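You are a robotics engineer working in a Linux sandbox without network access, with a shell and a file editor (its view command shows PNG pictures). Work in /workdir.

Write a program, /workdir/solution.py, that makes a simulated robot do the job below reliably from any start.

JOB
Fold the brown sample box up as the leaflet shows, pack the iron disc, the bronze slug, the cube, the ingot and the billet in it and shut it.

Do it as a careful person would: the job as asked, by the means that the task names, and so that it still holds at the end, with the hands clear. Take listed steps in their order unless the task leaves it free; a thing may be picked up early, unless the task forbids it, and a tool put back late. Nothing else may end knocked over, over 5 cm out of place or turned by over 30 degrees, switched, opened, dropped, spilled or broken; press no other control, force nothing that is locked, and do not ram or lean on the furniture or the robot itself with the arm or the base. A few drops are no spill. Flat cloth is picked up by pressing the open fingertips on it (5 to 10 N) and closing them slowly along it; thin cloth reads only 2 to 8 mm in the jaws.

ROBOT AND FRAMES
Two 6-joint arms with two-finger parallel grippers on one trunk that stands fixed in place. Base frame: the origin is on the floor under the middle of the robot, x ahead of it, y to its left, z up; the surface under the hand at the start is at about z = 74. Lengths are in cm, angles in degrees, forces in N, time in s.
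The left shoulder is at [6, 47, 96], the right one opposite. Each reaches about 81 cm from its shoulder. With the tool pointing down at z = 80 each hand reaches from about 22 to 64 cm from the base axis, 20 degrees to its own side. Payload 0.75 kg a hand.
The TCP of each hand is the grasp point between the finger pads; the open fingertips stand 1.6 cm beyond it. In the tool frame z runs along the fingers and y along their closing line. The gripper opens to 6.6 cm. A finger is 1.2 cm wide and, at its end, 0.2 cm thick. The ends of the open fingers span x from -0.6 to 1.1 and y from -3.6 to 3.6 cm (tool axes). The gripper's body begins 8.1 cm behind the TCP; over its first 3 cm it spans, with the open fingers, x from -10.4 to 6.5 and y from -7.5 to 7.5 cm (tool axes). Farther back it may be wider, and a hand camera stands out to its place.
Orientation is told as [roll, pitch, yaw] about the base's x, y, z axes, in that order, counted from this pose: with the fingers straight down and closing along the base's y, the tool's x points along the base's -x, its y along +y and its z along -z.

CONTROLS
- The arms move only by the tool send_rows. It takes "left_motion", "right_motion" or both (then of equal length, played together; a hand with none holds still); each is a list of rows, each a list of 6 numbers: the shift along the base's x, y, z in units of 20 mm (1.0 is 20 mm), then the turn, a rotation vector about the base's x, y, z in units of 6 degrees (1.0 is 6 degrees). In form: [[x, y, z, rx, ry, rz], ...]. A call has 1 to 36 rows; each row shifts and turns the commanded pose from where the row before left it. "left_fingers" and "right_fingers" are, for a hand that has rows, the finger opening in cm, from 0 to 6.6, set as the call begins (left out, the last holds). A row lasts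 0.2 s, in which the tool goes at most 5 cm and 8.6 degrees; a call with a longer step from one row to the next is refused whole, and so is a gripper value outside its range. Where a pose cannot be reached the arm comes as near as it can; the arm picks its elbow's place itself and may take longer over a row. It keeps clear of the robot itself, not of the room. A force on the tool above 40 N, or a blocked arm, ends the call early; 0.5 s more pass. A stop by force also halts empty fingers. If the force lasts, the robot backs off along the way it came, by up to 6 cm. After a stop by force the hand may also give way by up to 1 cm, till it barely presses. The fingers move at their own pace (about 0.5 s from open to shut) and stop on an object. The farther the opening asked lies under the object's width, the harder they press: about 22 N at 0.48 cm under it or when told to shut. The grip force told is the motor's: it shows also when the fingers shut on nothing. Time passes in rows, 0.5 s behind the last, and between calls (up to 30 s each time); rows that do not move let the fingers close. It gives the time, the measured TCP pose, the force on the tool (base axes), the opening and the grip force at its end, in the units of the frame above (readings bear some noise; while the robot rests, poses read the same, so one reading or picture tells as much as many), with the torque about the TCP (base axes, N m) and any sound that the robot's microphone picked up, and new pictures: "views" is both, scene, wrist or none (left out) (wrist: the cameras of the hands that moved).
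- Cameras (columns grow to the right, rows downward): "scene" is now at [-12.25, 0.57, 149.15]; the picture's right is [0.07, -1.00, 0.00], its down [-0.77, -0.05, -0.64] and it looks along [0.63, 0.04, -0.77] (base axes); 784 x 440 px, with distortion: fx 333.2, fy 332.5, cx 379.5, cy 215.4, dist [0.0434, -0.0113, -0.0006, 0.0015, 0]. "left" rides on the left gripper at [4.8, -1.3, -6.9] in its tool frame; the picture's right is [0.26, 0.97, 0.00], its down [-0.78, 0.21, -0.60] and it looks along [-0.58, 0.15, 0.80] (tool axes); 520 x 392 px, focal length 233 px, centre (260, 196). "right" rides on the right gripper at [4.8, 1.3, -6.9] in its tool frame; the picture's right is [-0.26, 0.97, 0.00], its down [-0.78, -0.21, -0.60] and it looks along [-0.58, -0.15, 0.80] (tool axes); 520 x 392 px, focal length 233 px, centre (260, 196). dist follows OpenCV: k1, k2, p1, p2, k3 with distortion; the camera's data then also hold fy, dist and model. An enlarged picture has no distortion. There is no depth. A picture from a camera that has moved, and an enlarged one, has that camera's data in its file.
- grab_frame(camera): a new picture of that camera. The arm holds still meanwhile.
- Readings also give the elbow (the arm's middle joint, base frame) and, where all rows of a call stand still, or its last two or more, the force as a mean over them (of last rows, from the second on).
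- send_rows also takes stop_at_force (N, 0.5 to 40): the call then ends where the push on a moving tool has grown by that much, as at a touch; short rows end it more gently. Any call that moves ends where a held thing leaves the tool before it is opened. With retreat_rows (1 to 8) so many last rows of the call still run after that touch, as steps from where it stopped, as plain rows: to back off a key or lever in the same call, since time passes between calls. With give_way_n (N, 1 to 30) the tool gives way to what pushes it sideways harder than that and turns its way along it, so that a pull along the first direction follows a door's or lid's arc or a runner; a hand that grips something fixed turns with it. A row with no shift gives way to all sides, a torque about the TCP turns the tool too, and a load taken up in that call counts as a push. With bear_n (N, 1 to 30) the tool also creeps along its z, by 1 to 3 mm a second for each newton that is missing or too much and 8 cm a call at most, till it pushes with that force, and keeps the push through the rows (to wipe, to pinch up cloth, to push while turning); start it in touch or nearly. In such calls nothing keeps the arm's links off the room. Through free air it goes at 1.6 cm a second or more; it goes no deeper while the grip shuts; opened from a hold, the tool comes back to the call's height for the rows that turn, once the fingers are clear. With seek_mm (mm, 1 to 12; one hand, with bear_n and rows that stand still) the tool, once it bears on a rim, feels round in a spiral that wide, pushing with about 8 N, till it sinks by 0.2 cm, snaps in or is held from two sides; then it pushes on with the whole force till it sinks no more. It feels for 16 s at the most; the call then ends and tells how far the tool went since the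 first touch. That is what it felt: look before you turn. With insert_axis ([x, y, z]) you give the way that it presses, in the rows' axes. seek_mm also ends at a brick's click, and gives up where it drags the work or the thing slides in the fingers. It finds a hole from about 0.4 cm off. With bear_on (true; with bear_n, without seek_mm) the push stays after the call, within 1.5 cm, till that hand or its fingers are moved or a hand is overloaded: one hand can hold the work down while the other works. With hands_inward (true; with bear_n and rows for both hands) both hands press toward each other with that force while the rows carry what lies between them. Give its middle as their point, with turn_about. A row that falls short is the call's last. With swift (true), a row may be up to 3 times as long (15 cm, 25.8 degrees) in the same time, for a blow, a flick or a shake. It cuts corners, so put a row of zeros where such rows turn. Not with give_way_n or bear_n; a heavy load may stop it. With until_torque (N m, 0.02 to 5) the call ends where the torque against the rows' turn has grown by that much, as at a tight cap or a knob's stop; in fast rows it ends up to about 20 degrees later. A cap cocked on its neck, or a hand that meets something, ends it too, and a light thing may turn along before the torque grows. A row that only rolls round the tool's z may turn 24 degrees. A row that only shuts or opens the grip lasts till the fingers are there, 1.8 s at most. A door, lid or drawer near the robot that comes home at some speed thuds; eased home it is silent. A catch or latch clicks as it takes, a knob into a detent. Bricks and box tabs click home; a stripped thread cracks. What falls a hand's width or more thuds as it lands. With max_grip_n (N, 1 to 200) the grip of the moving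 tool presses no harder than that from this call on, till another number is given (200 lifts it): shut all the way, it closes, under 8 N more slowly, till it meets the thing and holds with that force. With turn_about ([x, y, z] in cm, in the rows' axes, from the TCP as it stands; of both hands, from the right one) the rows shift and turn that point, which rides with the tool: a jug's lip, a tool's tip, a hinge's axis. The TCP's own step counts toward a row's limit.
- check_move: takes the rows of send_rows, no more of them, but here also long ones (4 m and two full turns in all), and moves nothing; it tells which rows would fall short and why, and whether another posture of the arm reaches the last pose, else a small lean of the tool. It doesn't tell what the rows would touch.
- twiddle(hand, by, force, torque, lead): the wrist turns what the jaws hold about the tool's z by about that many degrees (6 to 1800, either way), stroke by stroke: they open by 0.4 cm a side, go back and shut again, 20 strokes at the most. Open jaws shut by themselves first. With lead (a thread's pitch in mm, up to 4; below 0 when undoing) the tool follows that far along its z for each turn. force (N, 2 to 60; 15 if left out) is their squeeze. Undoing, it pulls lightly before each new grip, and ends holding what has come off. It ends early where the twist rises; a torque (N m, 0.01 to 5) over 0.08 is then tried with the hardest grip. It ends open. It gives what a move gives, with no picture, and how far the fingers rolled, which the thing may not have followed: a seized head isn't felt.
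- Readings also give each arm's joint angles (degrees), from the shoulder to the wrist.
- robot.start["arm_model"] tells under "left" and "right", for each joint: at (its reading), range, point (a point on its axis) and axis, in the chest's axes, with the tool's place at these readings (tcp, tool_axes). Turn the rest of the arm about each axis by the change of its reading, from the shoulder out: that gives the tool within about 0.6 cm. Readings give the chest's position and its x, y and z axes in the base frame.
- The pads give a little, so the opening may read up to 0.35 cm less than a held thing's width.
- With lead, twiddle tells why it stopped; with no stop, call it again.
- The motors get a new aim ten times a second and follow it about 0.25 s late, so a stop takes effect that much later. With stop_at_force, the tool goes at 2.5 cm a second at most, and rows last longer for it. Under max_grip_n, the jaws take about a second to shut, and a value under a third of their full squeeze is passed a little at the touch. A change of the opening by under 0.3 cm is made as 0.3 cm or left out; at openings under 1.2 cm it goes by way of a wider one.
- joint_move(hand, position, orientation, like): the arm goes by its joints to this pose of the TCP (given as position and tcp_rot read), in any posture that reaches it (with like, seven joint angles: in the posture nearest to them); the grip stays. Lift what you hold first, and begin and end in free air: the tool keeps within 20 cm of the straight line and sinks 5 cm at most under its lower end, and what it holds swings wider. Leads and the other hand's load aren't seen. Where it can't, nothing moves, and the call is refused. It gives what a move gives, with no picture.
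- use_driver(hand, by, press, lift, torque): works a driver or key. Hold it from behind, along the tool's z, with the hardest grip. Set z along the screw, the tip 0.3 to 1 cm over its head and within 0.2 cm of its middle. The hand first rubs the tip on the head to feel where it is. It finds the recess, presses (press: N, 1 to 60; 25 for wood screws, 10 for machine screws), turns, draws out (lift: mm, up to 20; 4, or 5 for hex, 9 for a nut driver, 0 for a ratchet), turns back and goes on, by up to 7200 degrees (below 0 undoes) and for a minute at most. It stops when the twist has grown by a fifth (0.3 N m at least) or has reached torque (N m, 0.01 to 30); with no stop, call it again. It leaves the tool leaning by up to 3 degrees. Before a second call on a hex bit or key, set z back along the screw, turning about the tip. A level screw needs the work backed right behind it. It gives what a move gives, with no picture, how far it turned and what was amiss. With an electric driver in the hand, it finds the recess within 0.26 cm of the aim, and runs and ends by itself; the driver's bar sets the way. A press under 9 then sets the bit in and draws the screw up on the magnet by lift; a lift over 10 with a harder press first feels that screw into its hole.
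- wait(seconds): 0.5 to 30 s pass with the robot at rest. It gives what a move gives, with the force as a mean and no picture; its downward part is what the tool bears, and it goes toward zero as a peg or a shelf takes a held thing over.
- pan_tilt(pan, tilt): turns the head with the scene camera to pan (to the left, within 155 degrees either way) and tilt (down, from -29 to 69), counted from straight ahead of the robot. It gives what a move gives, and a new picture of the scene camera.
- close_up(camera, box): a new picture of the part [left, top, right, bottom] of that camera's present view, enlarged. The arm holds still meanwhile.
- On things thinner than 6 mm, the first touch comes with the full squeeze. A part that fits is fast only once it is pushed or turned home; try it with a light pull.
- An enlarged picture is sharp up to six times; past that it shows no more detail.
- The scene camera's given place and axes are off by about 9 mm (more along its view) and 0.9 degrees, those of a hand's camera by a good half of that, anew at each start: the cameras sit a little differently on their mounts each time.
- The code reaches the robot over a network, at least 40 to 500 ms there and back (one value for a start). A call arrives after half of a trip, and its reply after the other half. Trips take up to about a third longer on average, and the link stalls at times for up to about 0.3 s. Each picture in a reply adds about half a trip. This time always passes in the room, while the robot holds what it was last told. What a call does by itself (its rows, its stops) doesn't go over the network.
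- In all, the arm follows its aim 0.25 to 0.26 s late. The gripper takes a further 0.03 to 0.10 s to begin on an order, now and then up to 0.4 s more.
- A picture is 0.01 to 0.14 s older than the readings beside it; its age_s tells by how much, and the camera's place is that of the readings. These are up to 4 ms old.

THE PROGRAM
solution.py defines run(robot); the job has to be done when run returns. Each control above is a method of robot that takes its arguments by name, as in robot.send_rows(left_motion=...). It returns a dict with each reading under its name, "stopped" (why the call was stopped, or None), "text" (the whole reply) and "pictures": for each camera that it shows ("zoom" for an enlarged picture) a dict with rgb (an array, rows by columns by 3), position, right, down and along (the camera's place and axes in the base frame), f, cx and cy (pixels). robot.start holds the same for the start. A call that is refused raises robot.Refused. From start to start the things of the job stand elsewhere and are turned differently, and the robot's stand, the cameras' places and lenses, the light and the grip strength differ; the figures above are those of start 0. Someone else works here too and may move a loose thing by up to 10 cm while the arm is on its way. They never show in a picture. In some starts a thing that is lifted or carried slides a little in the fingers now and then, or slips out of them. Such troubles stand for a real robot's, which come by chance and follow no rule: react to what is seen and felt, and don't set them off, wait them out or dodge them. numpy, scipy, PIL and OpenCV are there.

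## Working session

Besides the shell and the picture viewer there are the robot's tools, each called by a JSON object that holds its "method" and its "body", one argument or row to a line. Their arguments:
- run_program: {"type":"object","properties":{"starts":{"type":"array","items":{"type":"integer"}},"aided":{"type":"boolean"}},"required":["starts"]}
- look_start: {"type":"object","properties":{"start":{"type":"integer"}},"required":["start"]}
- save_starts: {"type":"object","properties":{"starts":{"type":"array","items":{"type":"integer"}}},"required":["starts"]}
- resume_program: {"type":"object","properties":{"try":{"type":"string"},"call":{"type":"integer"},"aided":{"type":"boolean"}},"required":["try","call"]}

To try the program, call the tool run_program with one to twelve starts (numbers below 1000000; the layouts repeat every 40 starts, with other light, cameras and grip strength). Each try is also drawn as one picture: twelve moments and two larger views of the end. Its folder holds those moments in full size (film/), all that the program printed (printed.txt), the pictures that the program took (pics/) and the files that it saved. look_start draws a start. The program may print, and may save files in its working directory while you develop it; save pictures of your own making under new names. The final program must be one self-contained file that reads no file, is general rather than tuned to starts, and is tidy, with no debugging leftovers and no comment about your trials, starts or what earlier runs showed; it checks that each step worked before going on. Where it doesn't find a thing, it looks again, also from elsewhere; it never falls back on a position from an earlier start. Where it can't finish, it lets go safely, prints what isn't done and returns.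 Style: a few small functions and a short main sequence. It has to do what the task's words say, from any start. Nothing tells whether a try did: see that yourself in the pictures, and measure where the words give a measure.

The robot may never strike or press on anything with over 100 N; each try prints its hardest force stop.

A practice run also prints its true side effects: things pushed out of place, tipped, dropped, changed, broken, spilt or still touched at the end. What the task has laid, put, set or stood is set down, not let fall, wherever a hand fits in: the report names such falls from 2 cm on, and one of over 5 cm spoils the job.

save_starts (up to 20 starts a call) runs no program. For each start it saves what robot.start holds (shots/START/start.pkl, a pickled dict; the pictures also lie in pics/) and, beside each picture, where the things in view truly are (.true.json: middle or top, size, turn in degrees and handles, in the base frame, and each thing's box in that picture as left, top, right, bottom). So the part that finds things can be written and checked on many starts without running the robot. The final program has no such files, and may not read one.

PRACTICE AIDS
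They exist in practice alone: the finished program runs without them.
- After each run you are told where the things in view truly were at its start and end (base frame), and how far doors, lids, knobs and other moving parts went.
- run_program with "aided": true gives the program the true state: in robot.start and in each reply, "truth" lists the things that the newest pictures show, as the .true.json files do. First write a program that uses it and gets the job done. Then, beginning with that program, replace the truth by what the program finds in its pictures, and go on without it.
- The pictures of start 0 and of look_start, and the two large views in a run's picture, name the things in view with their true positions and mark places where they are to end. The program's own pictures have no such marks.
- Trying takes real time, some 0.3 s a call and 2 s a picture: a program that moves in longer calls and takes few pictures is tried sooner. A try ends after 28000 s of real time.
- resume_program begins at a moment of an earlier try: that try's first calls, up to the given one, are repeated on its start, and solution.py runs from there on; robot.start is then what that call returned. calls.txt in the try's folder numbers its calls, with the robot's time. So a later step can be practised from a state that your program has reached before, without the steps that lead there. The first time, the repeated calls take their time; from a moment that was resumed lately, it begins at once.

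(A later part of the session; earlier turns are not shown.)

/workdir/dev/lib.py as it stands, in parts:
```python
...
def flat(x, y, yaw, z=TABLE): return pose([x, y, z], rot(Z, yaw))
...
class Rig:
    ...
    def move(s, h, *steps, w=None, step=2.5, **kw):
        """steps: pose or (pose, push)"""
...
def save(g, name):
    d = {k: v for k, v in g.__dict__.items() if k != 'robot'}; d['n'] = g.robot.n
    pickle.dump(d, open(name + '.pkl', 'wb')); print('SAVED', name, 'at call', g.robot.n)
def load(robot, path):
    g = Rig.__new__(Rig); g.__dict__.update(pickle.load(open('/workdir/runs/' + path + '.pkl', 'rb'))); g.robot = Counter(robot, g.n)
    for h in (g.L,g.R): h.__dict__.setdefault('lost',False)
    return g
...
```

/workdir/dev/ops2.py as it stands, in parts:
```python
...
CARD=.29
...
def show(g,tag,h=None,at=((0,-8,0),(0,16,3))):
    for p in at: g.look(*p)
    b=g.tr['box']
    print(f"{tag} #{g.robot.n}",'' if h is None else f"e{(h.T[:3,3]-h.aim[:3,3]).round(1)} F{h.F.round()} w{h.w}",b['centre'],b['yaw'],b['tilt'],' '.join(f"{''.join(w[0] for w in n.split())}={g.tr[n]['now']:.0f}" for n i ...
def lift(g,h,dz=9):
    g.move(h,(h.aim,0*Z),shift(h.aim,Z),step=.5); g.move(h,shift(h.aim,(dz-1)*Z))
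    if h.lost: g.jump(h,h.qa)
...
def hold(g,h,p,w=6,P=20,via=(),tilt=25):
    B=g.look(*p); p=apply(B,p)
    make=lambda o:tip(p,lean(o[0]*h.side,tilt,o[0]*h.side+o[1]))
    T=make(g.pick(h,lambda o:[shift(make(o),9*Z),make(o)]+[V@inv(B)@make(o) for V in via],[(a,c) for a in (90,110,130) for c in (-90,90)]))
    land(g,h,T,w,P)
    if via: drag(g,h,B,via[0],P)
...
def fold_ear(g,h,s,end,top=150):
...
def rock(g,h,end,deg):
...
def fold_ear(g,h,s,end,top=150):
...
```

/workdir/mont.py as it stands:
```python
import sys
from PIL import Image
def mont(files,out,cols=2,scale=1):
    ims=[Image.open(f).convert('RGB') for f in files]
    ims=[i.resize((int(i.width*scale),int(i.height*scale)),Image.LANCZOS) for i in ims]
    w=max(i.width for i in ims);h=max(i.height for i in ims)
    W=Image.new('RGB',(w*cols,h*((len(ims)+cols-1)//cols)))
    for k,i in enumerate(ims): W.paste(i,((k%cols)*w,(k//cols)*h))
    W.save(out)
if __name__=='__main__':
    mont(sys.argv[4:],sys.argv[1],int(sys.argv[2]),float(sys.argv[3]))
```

{"method": "resume_program", "body": {
  "try": "070_start0",
  "call": 202,
  "aided": true
}}

```text
start 0: the program ran to its end; ended at 321 s after 16 calls; force stops 0; side effects: samples tray was pushed out of place; sample box is still touched; sample box right side is still touched; picture: runs/071_start0/film.png
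truly, at the start (base frame, cm): brown sample box middle [40.3, -19.9, 74.1], turned -179.0 degrees; iron disc middle [47.8, 10.4, 75.9], turned -101.0 degrees; brown sample box inside top [40.3, -20.1, 74.3], turned -179.0 degrees; bronze slug middle [43.4, 18.3, 75.9], turned -94.0 degrees; cube middle [39.4, 10.2, 76.0], turned -87.0 degrees; ingot middle [35.0, 18.1, 75.9], turned -80.0 degrees; billet middle [31.0, 10.0, 75.9], turned -73.0 degrees; round robin board middle [39.2, 14.2, 74.5], turned -89.0 degrees; brown sample box inner wall middle [40.1, -4.4, 74.1], turned to 0.0 degrees (shut 90.0, open 0.0); brown sample box right side middle [28.9, -20.1, 74.1], turned to 0.0 degrees (shut 90.0, open 0.0); brown sample box right front ear middle [28.7, -9.4, 74.1], turned to -0.0 degrees (shut 90.0, open 0.0); brown sample box wall top middle [40.1, -6.9, 74.1], turned to -0.0 degrees (shut 90.0, open 0.0); brown sample box front wall middle [40.1, -9.5, 74.1], turned to -0.0 degrees (shut 90.0, open 0.0); brown sample box right back ear middle [29.0, -30.5, 74.1], turned to 0.0 degrees (shut 90.0, open 0.0); brown sample box back wall middle [40.4, -30.4, 74.1], turned to -0.0 degrees (shut 90.0, open 0.0); brown sample box left side middle [51.7, -19.8, 74.1], turned to 0.0 degrees (shut 90.0, open 0.0)
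truly, at the end (base frame, cm): brown sample box middle [41.7, -6.7, 74.1], turned -179.0 degrees; iron disc middle [49.9, 23.7, 75.9], turned -97.0 degrees; brown sample box inside top [41.8, -6.8, 74.3], turned -179.0 degrees; bronze slug middle [45.0, 31.3, 75.9], turned -90.0 degrees; cube middle [41.6, 22.9, 76.0], turned -82.0 degrees; ingot middle [36.5, 31.4, 75.9], turned -76.0 degrees; billet middle [33.2, 22.1, 75.9], turned -68.0 degrees; brown sample box right back ear middle [32.4, -17.1, 76.4], turned to -9.0 degrees (shut 90.0, open 0.0); brown sample box right side middle [32.6, -6.8, 76.4], turned to 90.4 degrees (shut 90.0, open 0.0); brown sample box back wall middle [41.9, -17.1, 74.2], turned to 0.0 degrees (shut 90.0, open 0.0); brown sample box wall top middle [41.6, 1.2, 78.7], turned to 86.6 degrees (shut 90.0, open 0.0); brown sample box inner wall middle [41.6, 0.8, 76.5], turned to 92.5 degrees (shut 90.0, open 0.0); brown sample box front wall middle [41.6, 1.5, 76.4], turned to 89.3 degrees (shut 90.0, open 0.0); brown sample box right front ear middle [35.4, 1.1, 76.4], turned to 89.6 degrees (shut 90.0, open 0.0); brown sample box right lid wing middle [31.6, -27.4, 74.2], turned to 0.1 degrees (shut 90.0, open 0.0); brown sample box lid middle [42.0, -27.0, 74.2], turned to -0.0 degrees (shut 90.0, open 0.0)
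truly, parts that move: brown sample box inner wall turns from 90 (shut) to 0 (open) degrees: 0 at the start, 0 to 107.8 on the way, 92.5 at the end; brown sample box right side turns from 90 (shut) to 0 (open) degrees: 0 at the start, 0 to 90.4 on the way, 90.4 at the end; brown sample box right front ear turns from 90 (shut) to 0 (open) degrees: -0 at the start, -0 to 89.6 on the way, 89.6 at the end; brown sample box wall top turns from 90 (shut) to 0 (open) degrees: -0 at the start, -0 to 97.6 on the way, 86.6 at the end; brown sample box front wall turns from 90 (shut) to 0 (open) degrees: -0 at the start, -0 to 89.9 on the way, 89.3 at the end; brown sample box right back ear turns from 90 (shut) to 0 (open) degrees: 0 at the start, -9 to 0 on the way, -9 at the end; brown sample box back wall turns from 90 (shut) to 0 (open) degrees: -0 at the start, -0 to -0 on the way, 0 at the end; brown sample box left side turns from 90 (shut) to 0 (open) degrees: 0 at the start, 0 to 90.1 on the way, 89 at the end
heard: click, click
touch #206 e[0.1 0.  0.1] F[-1.  0.  5.] w0.0 [41.8, -6.7, 74.1] -179.0 0 fw=90 wt=81 iw=98 rs=90 rfe=90 rbe=-9 ls=89 lfe=90 lbe=-10
17.2 [-0.05 -6.4   4.12]
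5 #208 e[0.1 0.  0.3] F[ 1. -1. 11.] w0.0 [41.8, -6.7, 74.1] -179.0 0 fw=89 wt=81 iw=98 rs=90 rfe=90 rbe=-9 ls=89 lfe=90 lbe=-10
17.5 [-0.07 -6.37  4.09]
10 #210 e[0.1 0.  0.3] F[ 1. -2. 14.] w0.0 [41.8, -6.7, 74.1] -179.0 0 fw=89 wt=81 iw=98 rs=90 rfe=90 rbe=-9 ls=89 lfe=90 lbe=-10
17.3 [-0.08 -6.38  4.07]
15 #212 e[0.1 0.  0.3] F[ 2. -5. 14.] w0.0 [41.8, -6.7, 74.1] -179.0 0 fw=89 wt=82 iw=97 rs=90 rfe=90 rbe=-9 ls=89 lfe=90 lbe=-10
16.8 [-0.07 -6.39  4.06]
20 #214 e[0.1 0.1 0.2] F[  8. -10.  19.] w0.0 [41.8, -6.7, 74.1] -179.0 0 fw=89 wt=86 iw=93 rs=90 rfe=90 rbe=-9 ls=89 lfe=90 lbe=-10
17.2 [-0.1  -6.41  4.03]
time_s: 316.5
left_position: [42.36, 0.79, 79.72]
left_tcp_rot: [-36.0, -0.8, 1.0]
left_ft_force: [7.8, -9.5, 18.7]
left_mean force: [6.83, -8.59, 19.52]
left_torque: [0.06, 0.15, -0.12]
left_gripper_width: 0.0
left_finger_force: 17.2
left_joint angles: [43.8, 44.6, 0.0, 80.7, 44.6, 35.7, 11.9]
left_elbow: [24.2, 29.5, 113.2]
right_position: [33.62, -12.35, 75.78]
right_tcp_rot: [-1.6, -26.3, 96.0]
right_ft_force: [-0.3, 0.0, 21.6]
right_mean force: [-0.65, 0.18, 20.7]
right_torque: [0.0, -0.33, 0.1]
right_gripper_width: 3.91
right_finger_force: 6.0
right_joint angles: [42.7, 31.9, 0.0, 113.2, 50.8, 25.9, -97.7]
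right_elbow: [21.4, -32.8, 118.3]
left joints allow a turn about the tool's z of: [180.0, -160.0]
chest position: [-0.04, 0.0, 96.01]
chest axes: [[1.0, 0.0, 0.0004], [0.0, 1.0, 0.0], [-0.0004, 0.0, 1.0]]
head pan, tilt: [3.8, 50.5]
['stopped', 'text', 'time_s', 'left_position', 'left_tcp_rot', 'left_ft_force', 'left_mean force', 'left_torque', 'left_gripper_width', 'left_finger_force', 'left_joint angles', 'left_elbow', 'right_position', 'right_tcp_rot', 'right_ft_force', 'right_mean force', 'right_torque', 'right_gripper_width', 'right_finger_force', 'right_joint angles', 'right_elbow', "left joints allow a turn about the tool's z of", 'chest position', 'chest axes', 'head pan, tilt', 'truth', 'pictures']
free #218  [41.7, -6.7, 74.1] -179.0 0 fw=89 wt=87 iw=92 rs=90 rfe=90 rbe=-9 ls=89 lfe=90 lbe=-10
SAVED pressed at call 218
```

```bash
cd /workdir
grep -n "OUTLINE\|wing\|flap" dev/vis.py | head; sed -n 1,30p dev/vis.py | cut -c1-220
cat > solution.py <<'E'
import sys; sys.path.insert(0,'/workdir/dev')
from ops2 import *
def run(robot):
    g=load(robot,'071_start0/pressed'); R=g.R; L=g.L
    g.move(R,R.aim,R.aim,w=6.6,max_grip_n=200); lift(g,R)
    hold(g,L,(0,-1,CARD),via=[flat(40,5,180)]); show(g,'moved')
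    for s in (-1,1): fold_ear(g,R,s,1); show(g,'free')
    lift(g,L); save(g,'ears')
    rock(g,L,1,45); show(g,'free'); save(g,'rocked')
E
```

```text
6:OUTLINE=np.array(mirror(HALF))
22:    for k,poly in enumerate([OUTLINE]+SLOTS):
import cv2
from kin import *
CARD=0.27
def mirror(pts): return pts+[(-x,y) for x,y in pts[::-1]]
HALF=[(3.35,-17.55),(3.5,-17.87),(6.6,-17.87),(6.75,-17.55),(8.57,-17.55),(8.82,-13.34),(8.82,-12.68),(9.2,-12.68),(9.2,-7.85),(9.45,-7.85),(9.45,-13.62),(12.43,-13.62),(13.43,-11.65),(13.43,-7.85),(13.63,-7.85),(13.63,7
OUTLINE=np.array(mirror(HALF))
SLOTS=[np.array([(a,-7.68),(a,-7.25),(b,-7.25),(b,-7.68)]) for a,b in((3.15,6.87),(-6.87,-3.15))]
def cam_pose(c): return pose(c['position'],Rot.from_matrix(np.column_stack([c['right'],c['down'],c['along']])).as_matrix())
def project(c,C,P):
    Q=(P-C[:3,3])@C[:3,:3]; z=np.maximum(Q[...,2],1e-3); x=Q[...,0]/z; y=Q[...,1]/z
    if c.get('dist') is not None:
        k1,k2,p1,p2,k3=c['dist']; r=np.minimum(x*x+y*y,3); s=1+r*(k1+r*(k2+r*k3))
        x,y=x*s+2*p1*x*y+p2*(r+2*x*x),y*s+p1*(r+2*y*y)+2*p2*x*y
    return np.stack([c['cx']+c['f']*x,c['cy']+c.get('fy',c['f'])*y],-1)
def apply(T,P): return np.asarray(P)@T[:3,:3].T+T[:3,3]
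def nudge(T,v): return T@pose(v[:3],Rot.from_rotvec(np.radians(v[3:6])).as_matrix())
def sample(img,uv):
    sh=uv.shape[:-1]; m=uv.reshape(-1,sh[-1],2).astype(np.float32)
    return cv2.remap(img,m,None,cv2.INTER_LINEAR,borderMode=cv2.BORDER_REPLICATE).reshape(sh+img.shape[2:])
def flat_edges(step=0.35):
    P=[];N=[];I=[]
    for k,poly in enumerate([OUTLINE]+SLOTS):
        for i,(a,b) in enumerate(zip(poly,np.roll(poly,-1,0))):
            L=np.linalg.norm(b-a); d=(b-a)/L
            if L<.6 or (9.1<abs(a[0])<9.5 and abs(d[0])<.01): continue
            n=int(L/step)
            for t in (np.arange(n)+.5)/n:
                if min(t,1-t)*L>.15: P.append(np.r_[a+(b-a)*t,CARD]); N.append([d[1],-d[0],0]); I.append(k*100+i)
    return np.array(P),np.array(N),np.array(I)
def fit_flat(c,C,ranges=(30,16,8,4,3),dbg=None):
```

{"method": "resume_program", "body": {
  "try": "071_start0",
  "call": 218,
  "aided": true
}}

```text
start 0: the program ran to its end; ended at 419 s after 67 calls; force stops 0; side effects: samples tray was pushed out of place; picture: runs/072_start0/film.png
truly, at the start (base frame, cm): brown sample box middle [40.3, -19.9, 74.1], turned -179.0 degrees; iron disc middle [47.8, 10.4, 75.9], turned -101.0 degrees; brown sample box inside top [40.3, -20.1, 74.3], turned -179.0 degrees; bronze slug middle [43.4, 18.3, 75.9], turned -94.0 degrees; cube middle [39.4, 10.2, 76.0], turned -87.0 degrees; ingot middle [35.0, 18.1, 75.9], turned -80.0 degrees; billet middle [31.0, 10.0, 75.9], turned -73.0 degrees; round robin board middle [39.2, 14.2, 74.5], turned -89.0 degrees; brown sample box inner wall middle [40.1, -4.4, 74.1], turned to 0.0 degrees (shut 90.0, open 0.0); brown sample box right side middle [28.9, -20.1, 74.1], turned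 to 0.0 degrees (shut 90.0, open 0.0); brown sample box right front ear middle [28.7, -9.4, 74.1], turned to -0.0 degrees (shut 90.0, open 0.0); brown sample box wall top middle [40.1, -6.9, 74.1], turned to -0.0 degrees (shut 90.0, open 0.0); brown sample box front wall middle [40.1, -9.5, 74.1], turned to -0.0 degrees (shut 90.0, open 0.0); brown sample box right back ear middle [29.0, -30.5, 74.1], turned to 0.0 degrees (shut 90.0, open 0.0); brown sample box back wall middle [40.4, -30.4, 74.1], turned to -0.0 degrees (shut 90.0, open 0.0); brown sample box left side middle [51.7, -19.8, 74.1], turned to 0.0 degrees (shut 90.0, open 0.0)
truly, at the end (base frame, cm): brown sample box middle [40.1, 4.5, 74.1], turned 180.0 degrees; iron disc middle [49.9, 23.7, 75.9], turned -97.0 degrees; brown sample box inside top [40.1, 4.3, 74.3], turned 180.0 degrees; bronze slug middle [45.0, 31.3, 75.9], turned -90.0 degrees; cube middle [41.6, 22.9, 76.0], turned -82.0 degrees; ingot middle [36.5, 31.4, 75.9], turned -76.0 degrees; billet middle [33.2, 22.1, 75.9], turned -68.0 degrees; brown sample box right side middle [30.9, 4.6, 76.4], turned to 89.0 degrees (shut 90.0, open 0.0); brown sample box right front ear middle [33.9, 12.4, 76.5], turned to 89.6 degrees (shut 90.0, open 0.0); brown sample box back wall middle [40.1, -5.9, 74.2], turned to 1.9 degrees (shut 90.0, open 0.0); brown sample box left back ear middle [46.8, -4.1, 76.4], turned to 73.7 degrees (shut 90.0, open 0.0); brown sample box right back ear middle [33.3, -3.9, 76.4], turned to 75.1 degrees (shut 90.0, open 0.0); brown sample box wall top middle [40.2, 12.3, 78.7], turned to 85.8 degrees (shut 90.0, open 0.0); brown sample box inner wall middle [40.2, 12.0, 76.5], turned to 93.3 degrees (shut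 90.0, open 0.0); brown sample box lid middle [40.0, -15.8, 75.1], turned to 3.8 degrees (shut 90.0, open 0.0); brown sample box front wall middle [40.2, 12.7, 76.4], turned to 89.3 degrees (shut 90.0, open 0.0)
truly, parts that move: brown sample box inner wall turns from 90 (shut) to 0 (open) degrees: 0 at the start, 0 to 101.7 on the way, 93.3 at the end; brown sample box right side turns from 90 (shut) to 0 (open) degrees: 0 at the start, 0 to 90.4 on the way, 89 at the end; brown sample box right front ear turns from 90 (shut) to 0 (open) degrees: -0 at the start, -0 to 89.6 on the way, 89.6 at the end; brown sample box wall top turns from 90 (shut) to 0 (open) degrees: -0 at the start, -0 to 88.7 on the way, 85.8 at the end; brown sample box front wall turns from 90 (shut) to 0 (open) degrees: -0 at the start, -0 to 89.5 on the way, 89.3 at the end; brown sample box right back ear turns from 90 (shut) to 0 (open) degrees: 0 at the start, -9.1 to 130.6 on the way, 75.1 at the end; brown sample box back wall turns from 90 (shut) to 0 (open) degrees: -0 at the start, -0 to 18.2 on the way, 1.9 at the end; brown sample box left side turns from 90 (shut) to 0 (open) degrees: 0 at the start, 0 to 89.1 on the way, 89.1 at the end
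pick left (110, 90) 13 [ -53.   48.   59.  -10.   49. -158.]
moved #229  [40.2, 4.5, 74.1] -179.0 0 fw=89 wt=89 iw=90 rs=90 rfe=90 rbe=-9 ls=89 lfe=90 lbe=-10
pick right (105, -90) 18 [  35.   46.   68. -153.  -45.   19.]
ear2 #234 e[ 0.  -0.  -0.1] F[ 7.  4. -3.] w0.0 [40.2, 4.6, 74.1] -179.0 0 fw=89 wt=89 iw=90 rs=90 rfe=90 rbe=-9 ls=89 lfe=90 lbe=13
ear48 #236 e[ 0.1 -0.1 -0.2] F[ 7.  4. -2.] w0.0 [40.2, 4.6, 74.1] -179.0 0 fw=89 wt=89 iw=90 rs=90 rfe=90 rbe=-9 ls=89 lfe=90 lbe=46
ear95 #238 e[ 0.1 -0.2 -0.2] F[-5. -5.  0.] w0.0 [40.2, 4.6, 74.1] -179.0 0 fw=89 wt=89 iw=90 rs=90 rfe=90 rbe=-9 ls=89 lfe=90 lbe=85
ear132 #240 e[-0.  -0.1 -0.1] F[-6. -6.  1.] w0.0 [40.2, 4.6, 74.1] -179.0 0 fw=89 wt=89 iw=90 rs=90 rfe=90 rbe=-9 ls=89 lfe=90 lbe=127
free #244  [40.2, 4.6, 74.1] -179.0 0 fw=89 wt=89 iw=90 rs=90 rfe=90 rbe=-9 ls=89 lfe=90 lbe=74
pick right (75, 90) 10 [ 50.  24. 110.  44.  37.  17.]
ear2 #249 e[-0.1  0.  -0. ] F[-5. -2.  1.] w0.0 [40.2, 4.6, 74.1] -179.0 0 fw=89 wt=89 iw=90 rs=90 rfe=90 rbe=10 ls=89 lfe=90 lbe=74
ear48 #251 e[-0.2 -0.  -0.1] F[-4. -3.  2.] w0.0 [40.2, 4.6, 74.1] -179.0 0 fw=89 wt=89 iw=90 rs=90 rfe=90 rbe=45 ls=89 lfe=90 lbe=74
ear95 #253 e[-0.1 -0.1 -0.1] F[-4. -6.  2.] w0.0 [40.2, 4.6, 74.1] -179.0 0 fw=89 wt=89 iw=90 rs=90 rfe=90 rbe=85 ls=89 lfe=90 lbe=74
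ear132 #255 e[-0.1 -0.1 -0.1] F[-3. -5.  2.] w0.0 [40.2, 4.6, 74.1] -179.0 0 fw=89 wt=89 iw=90 rs=90 rfe=90 rbe=130 ls=89 lfe=90 lbe=74
free #259  [40.1, 4.6, 74.1] -179.0 0 fw=89 wt=89 iw=90 rs=90 rfe=90 rbe=75 ls=89 lfe=90 lbe=74
SAVED ears at call 261
pick right (90, -90) 20 [ 40.  31.  95.  44.  39. -82.]
pick left (1, 25) 5 [ -50.   20.  110.  -29.   33. -119.]
clamp #272 e[-0.1 -0.  -0.3] F[1. 2. 8.] w0.19 [40.0, 4.8, 74.1] -178.0 0 fw=89 wt=89 iw=90 rs=90 rfe=90 rbe=75 ls=89 lfe=90 lbe=74
rocked #276 e[0.1 0.8 0.5] F[-10.  23.  10.] w0.23 [40.2, 2.7, 80.6] -177.0 38 fw=89 wt=86 iw=93 bw=18 l=19 rs=89 rfe=90 rbe=77 ls=89 lfe=90 lbe=77
free #285  [40.1, 4.5, 74.1] 180.0 0 fw=89 wt=86 iw=93 bw=2 l=4 rs=89 rfe=90 rbe=75 ls=89 lfe=90 lbe=74
SAVED rocked at call 285
```

```bash
cd /workdir; python3 mont.py pics/m.png 2 .9 $(ls runs/072_start0/pics/*zoom.png | tail -6 | head -4); sed -n 5p dev/vis.py
```

```text
HALF=[(3.35,-17.55),(3.5,-17.87),(6.6,-17.87),(6.75,-17.55),(8.57,-17.55),(8.82,-13.34),(8.82,-12.68),(9.2,-12.68),(9.2,-7.85),(9.45,-7.85),(9.45,-13.62),(12.43,-13.62),(13.43,-11.65),(13.43,-7.85),(13.63,-7.85),(13.63,7.85),(13.43,7.85),(13.43,11.05),(12.43,13.0),(9.45,13.0),(9.45,7.85),(9.12,7.85),(9.12,12.65),(8.75,12.65),(8.75,13.25),(9.4,13.4),(10.2,14.0),(11.1,15.0),(12.35,17.25),(12.35,25.75),(8.75,27.15),(8.75,27.87),(8.2,27.87),(7.05,31.5)]
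```

View /workdir/pics/m.png

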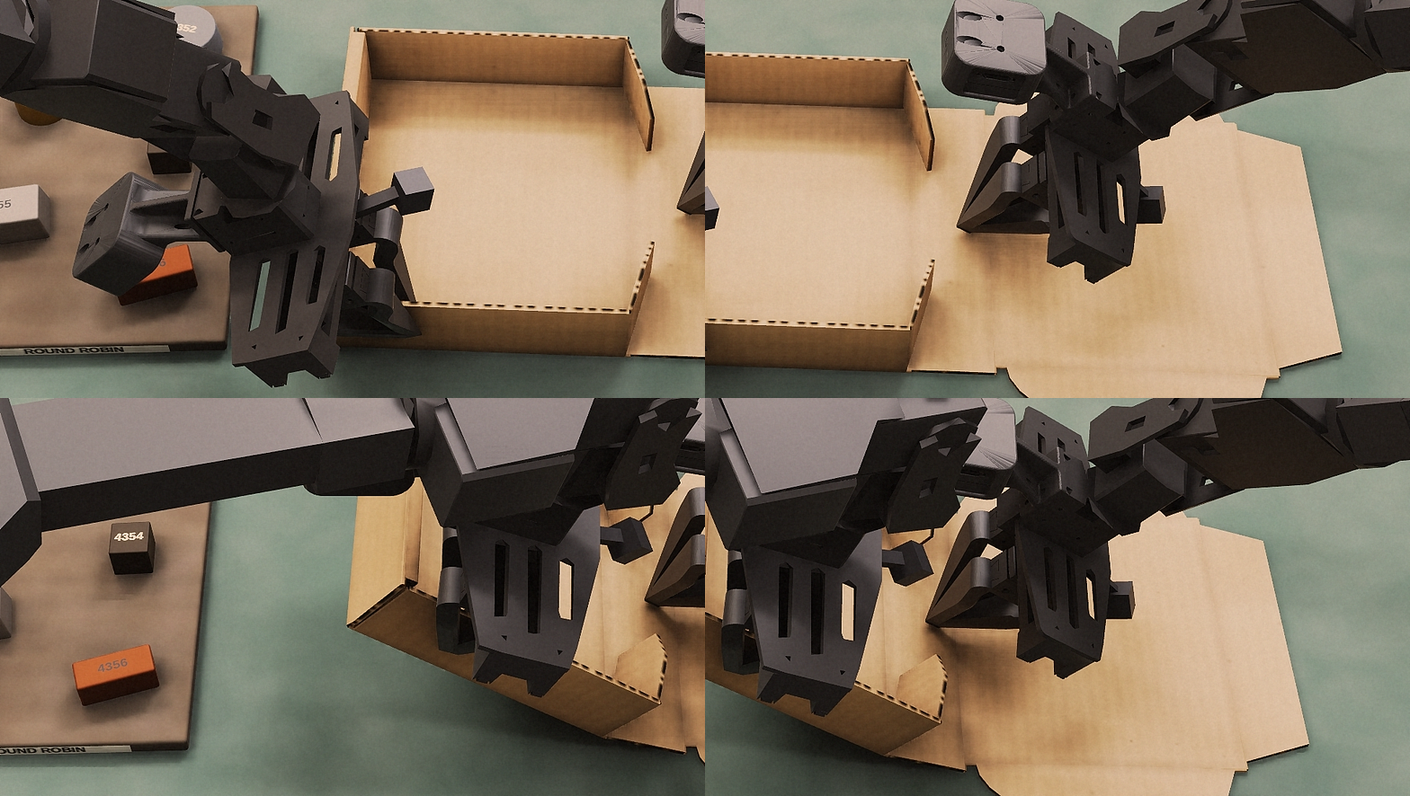

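```bash
cd /workdir; wc dev/*.py; cat solution.py
```

```text
   22    84  1209 dev/an1.py
   16    49   940 dev/an2.py
   27    92  1620 dev/an3.py
   26   120  2000 dev/an4.py
   24    77  1416 dev/an5.py
  105   351  6173 dev/arm.py
   20    57   963 dev/cal0.py
   34    78  2256 dev/carve.py
   43   107  2027 dev/kin.py
  169  1574 10111 dev/lib.py
   78   276  4580 dev/mot.py
   53   197  3201 dev/ops.py
  182   744 12334 dev/ops2.py
   16    46   992 dev/plot.py
   15    35   869 dev/top.py
   60   171  3884 dev/vis.py
  890  4058 54575 total
import sys; sys.path.insert(0,'/workdir/dev')
from ops2 import *
def run(robot):
    g=load(robot,'071_start0/pressed'); R=g.R; L=g.L
    g.move(R,R.aim,R.aim,w=6.6,max_grip_n=200); lift(g,R)
    hold(g,L,(0,-1,CARD),via=[flat(40,5,180)]); show(g,'moved')
    for s in (-1,1): fold_ear(g,R,s,1); show(g,'free')
    lift(g,L); save(g,'ears')
    rock(g,L,1,45); show(g,'free'); save(g,'rocked')
```

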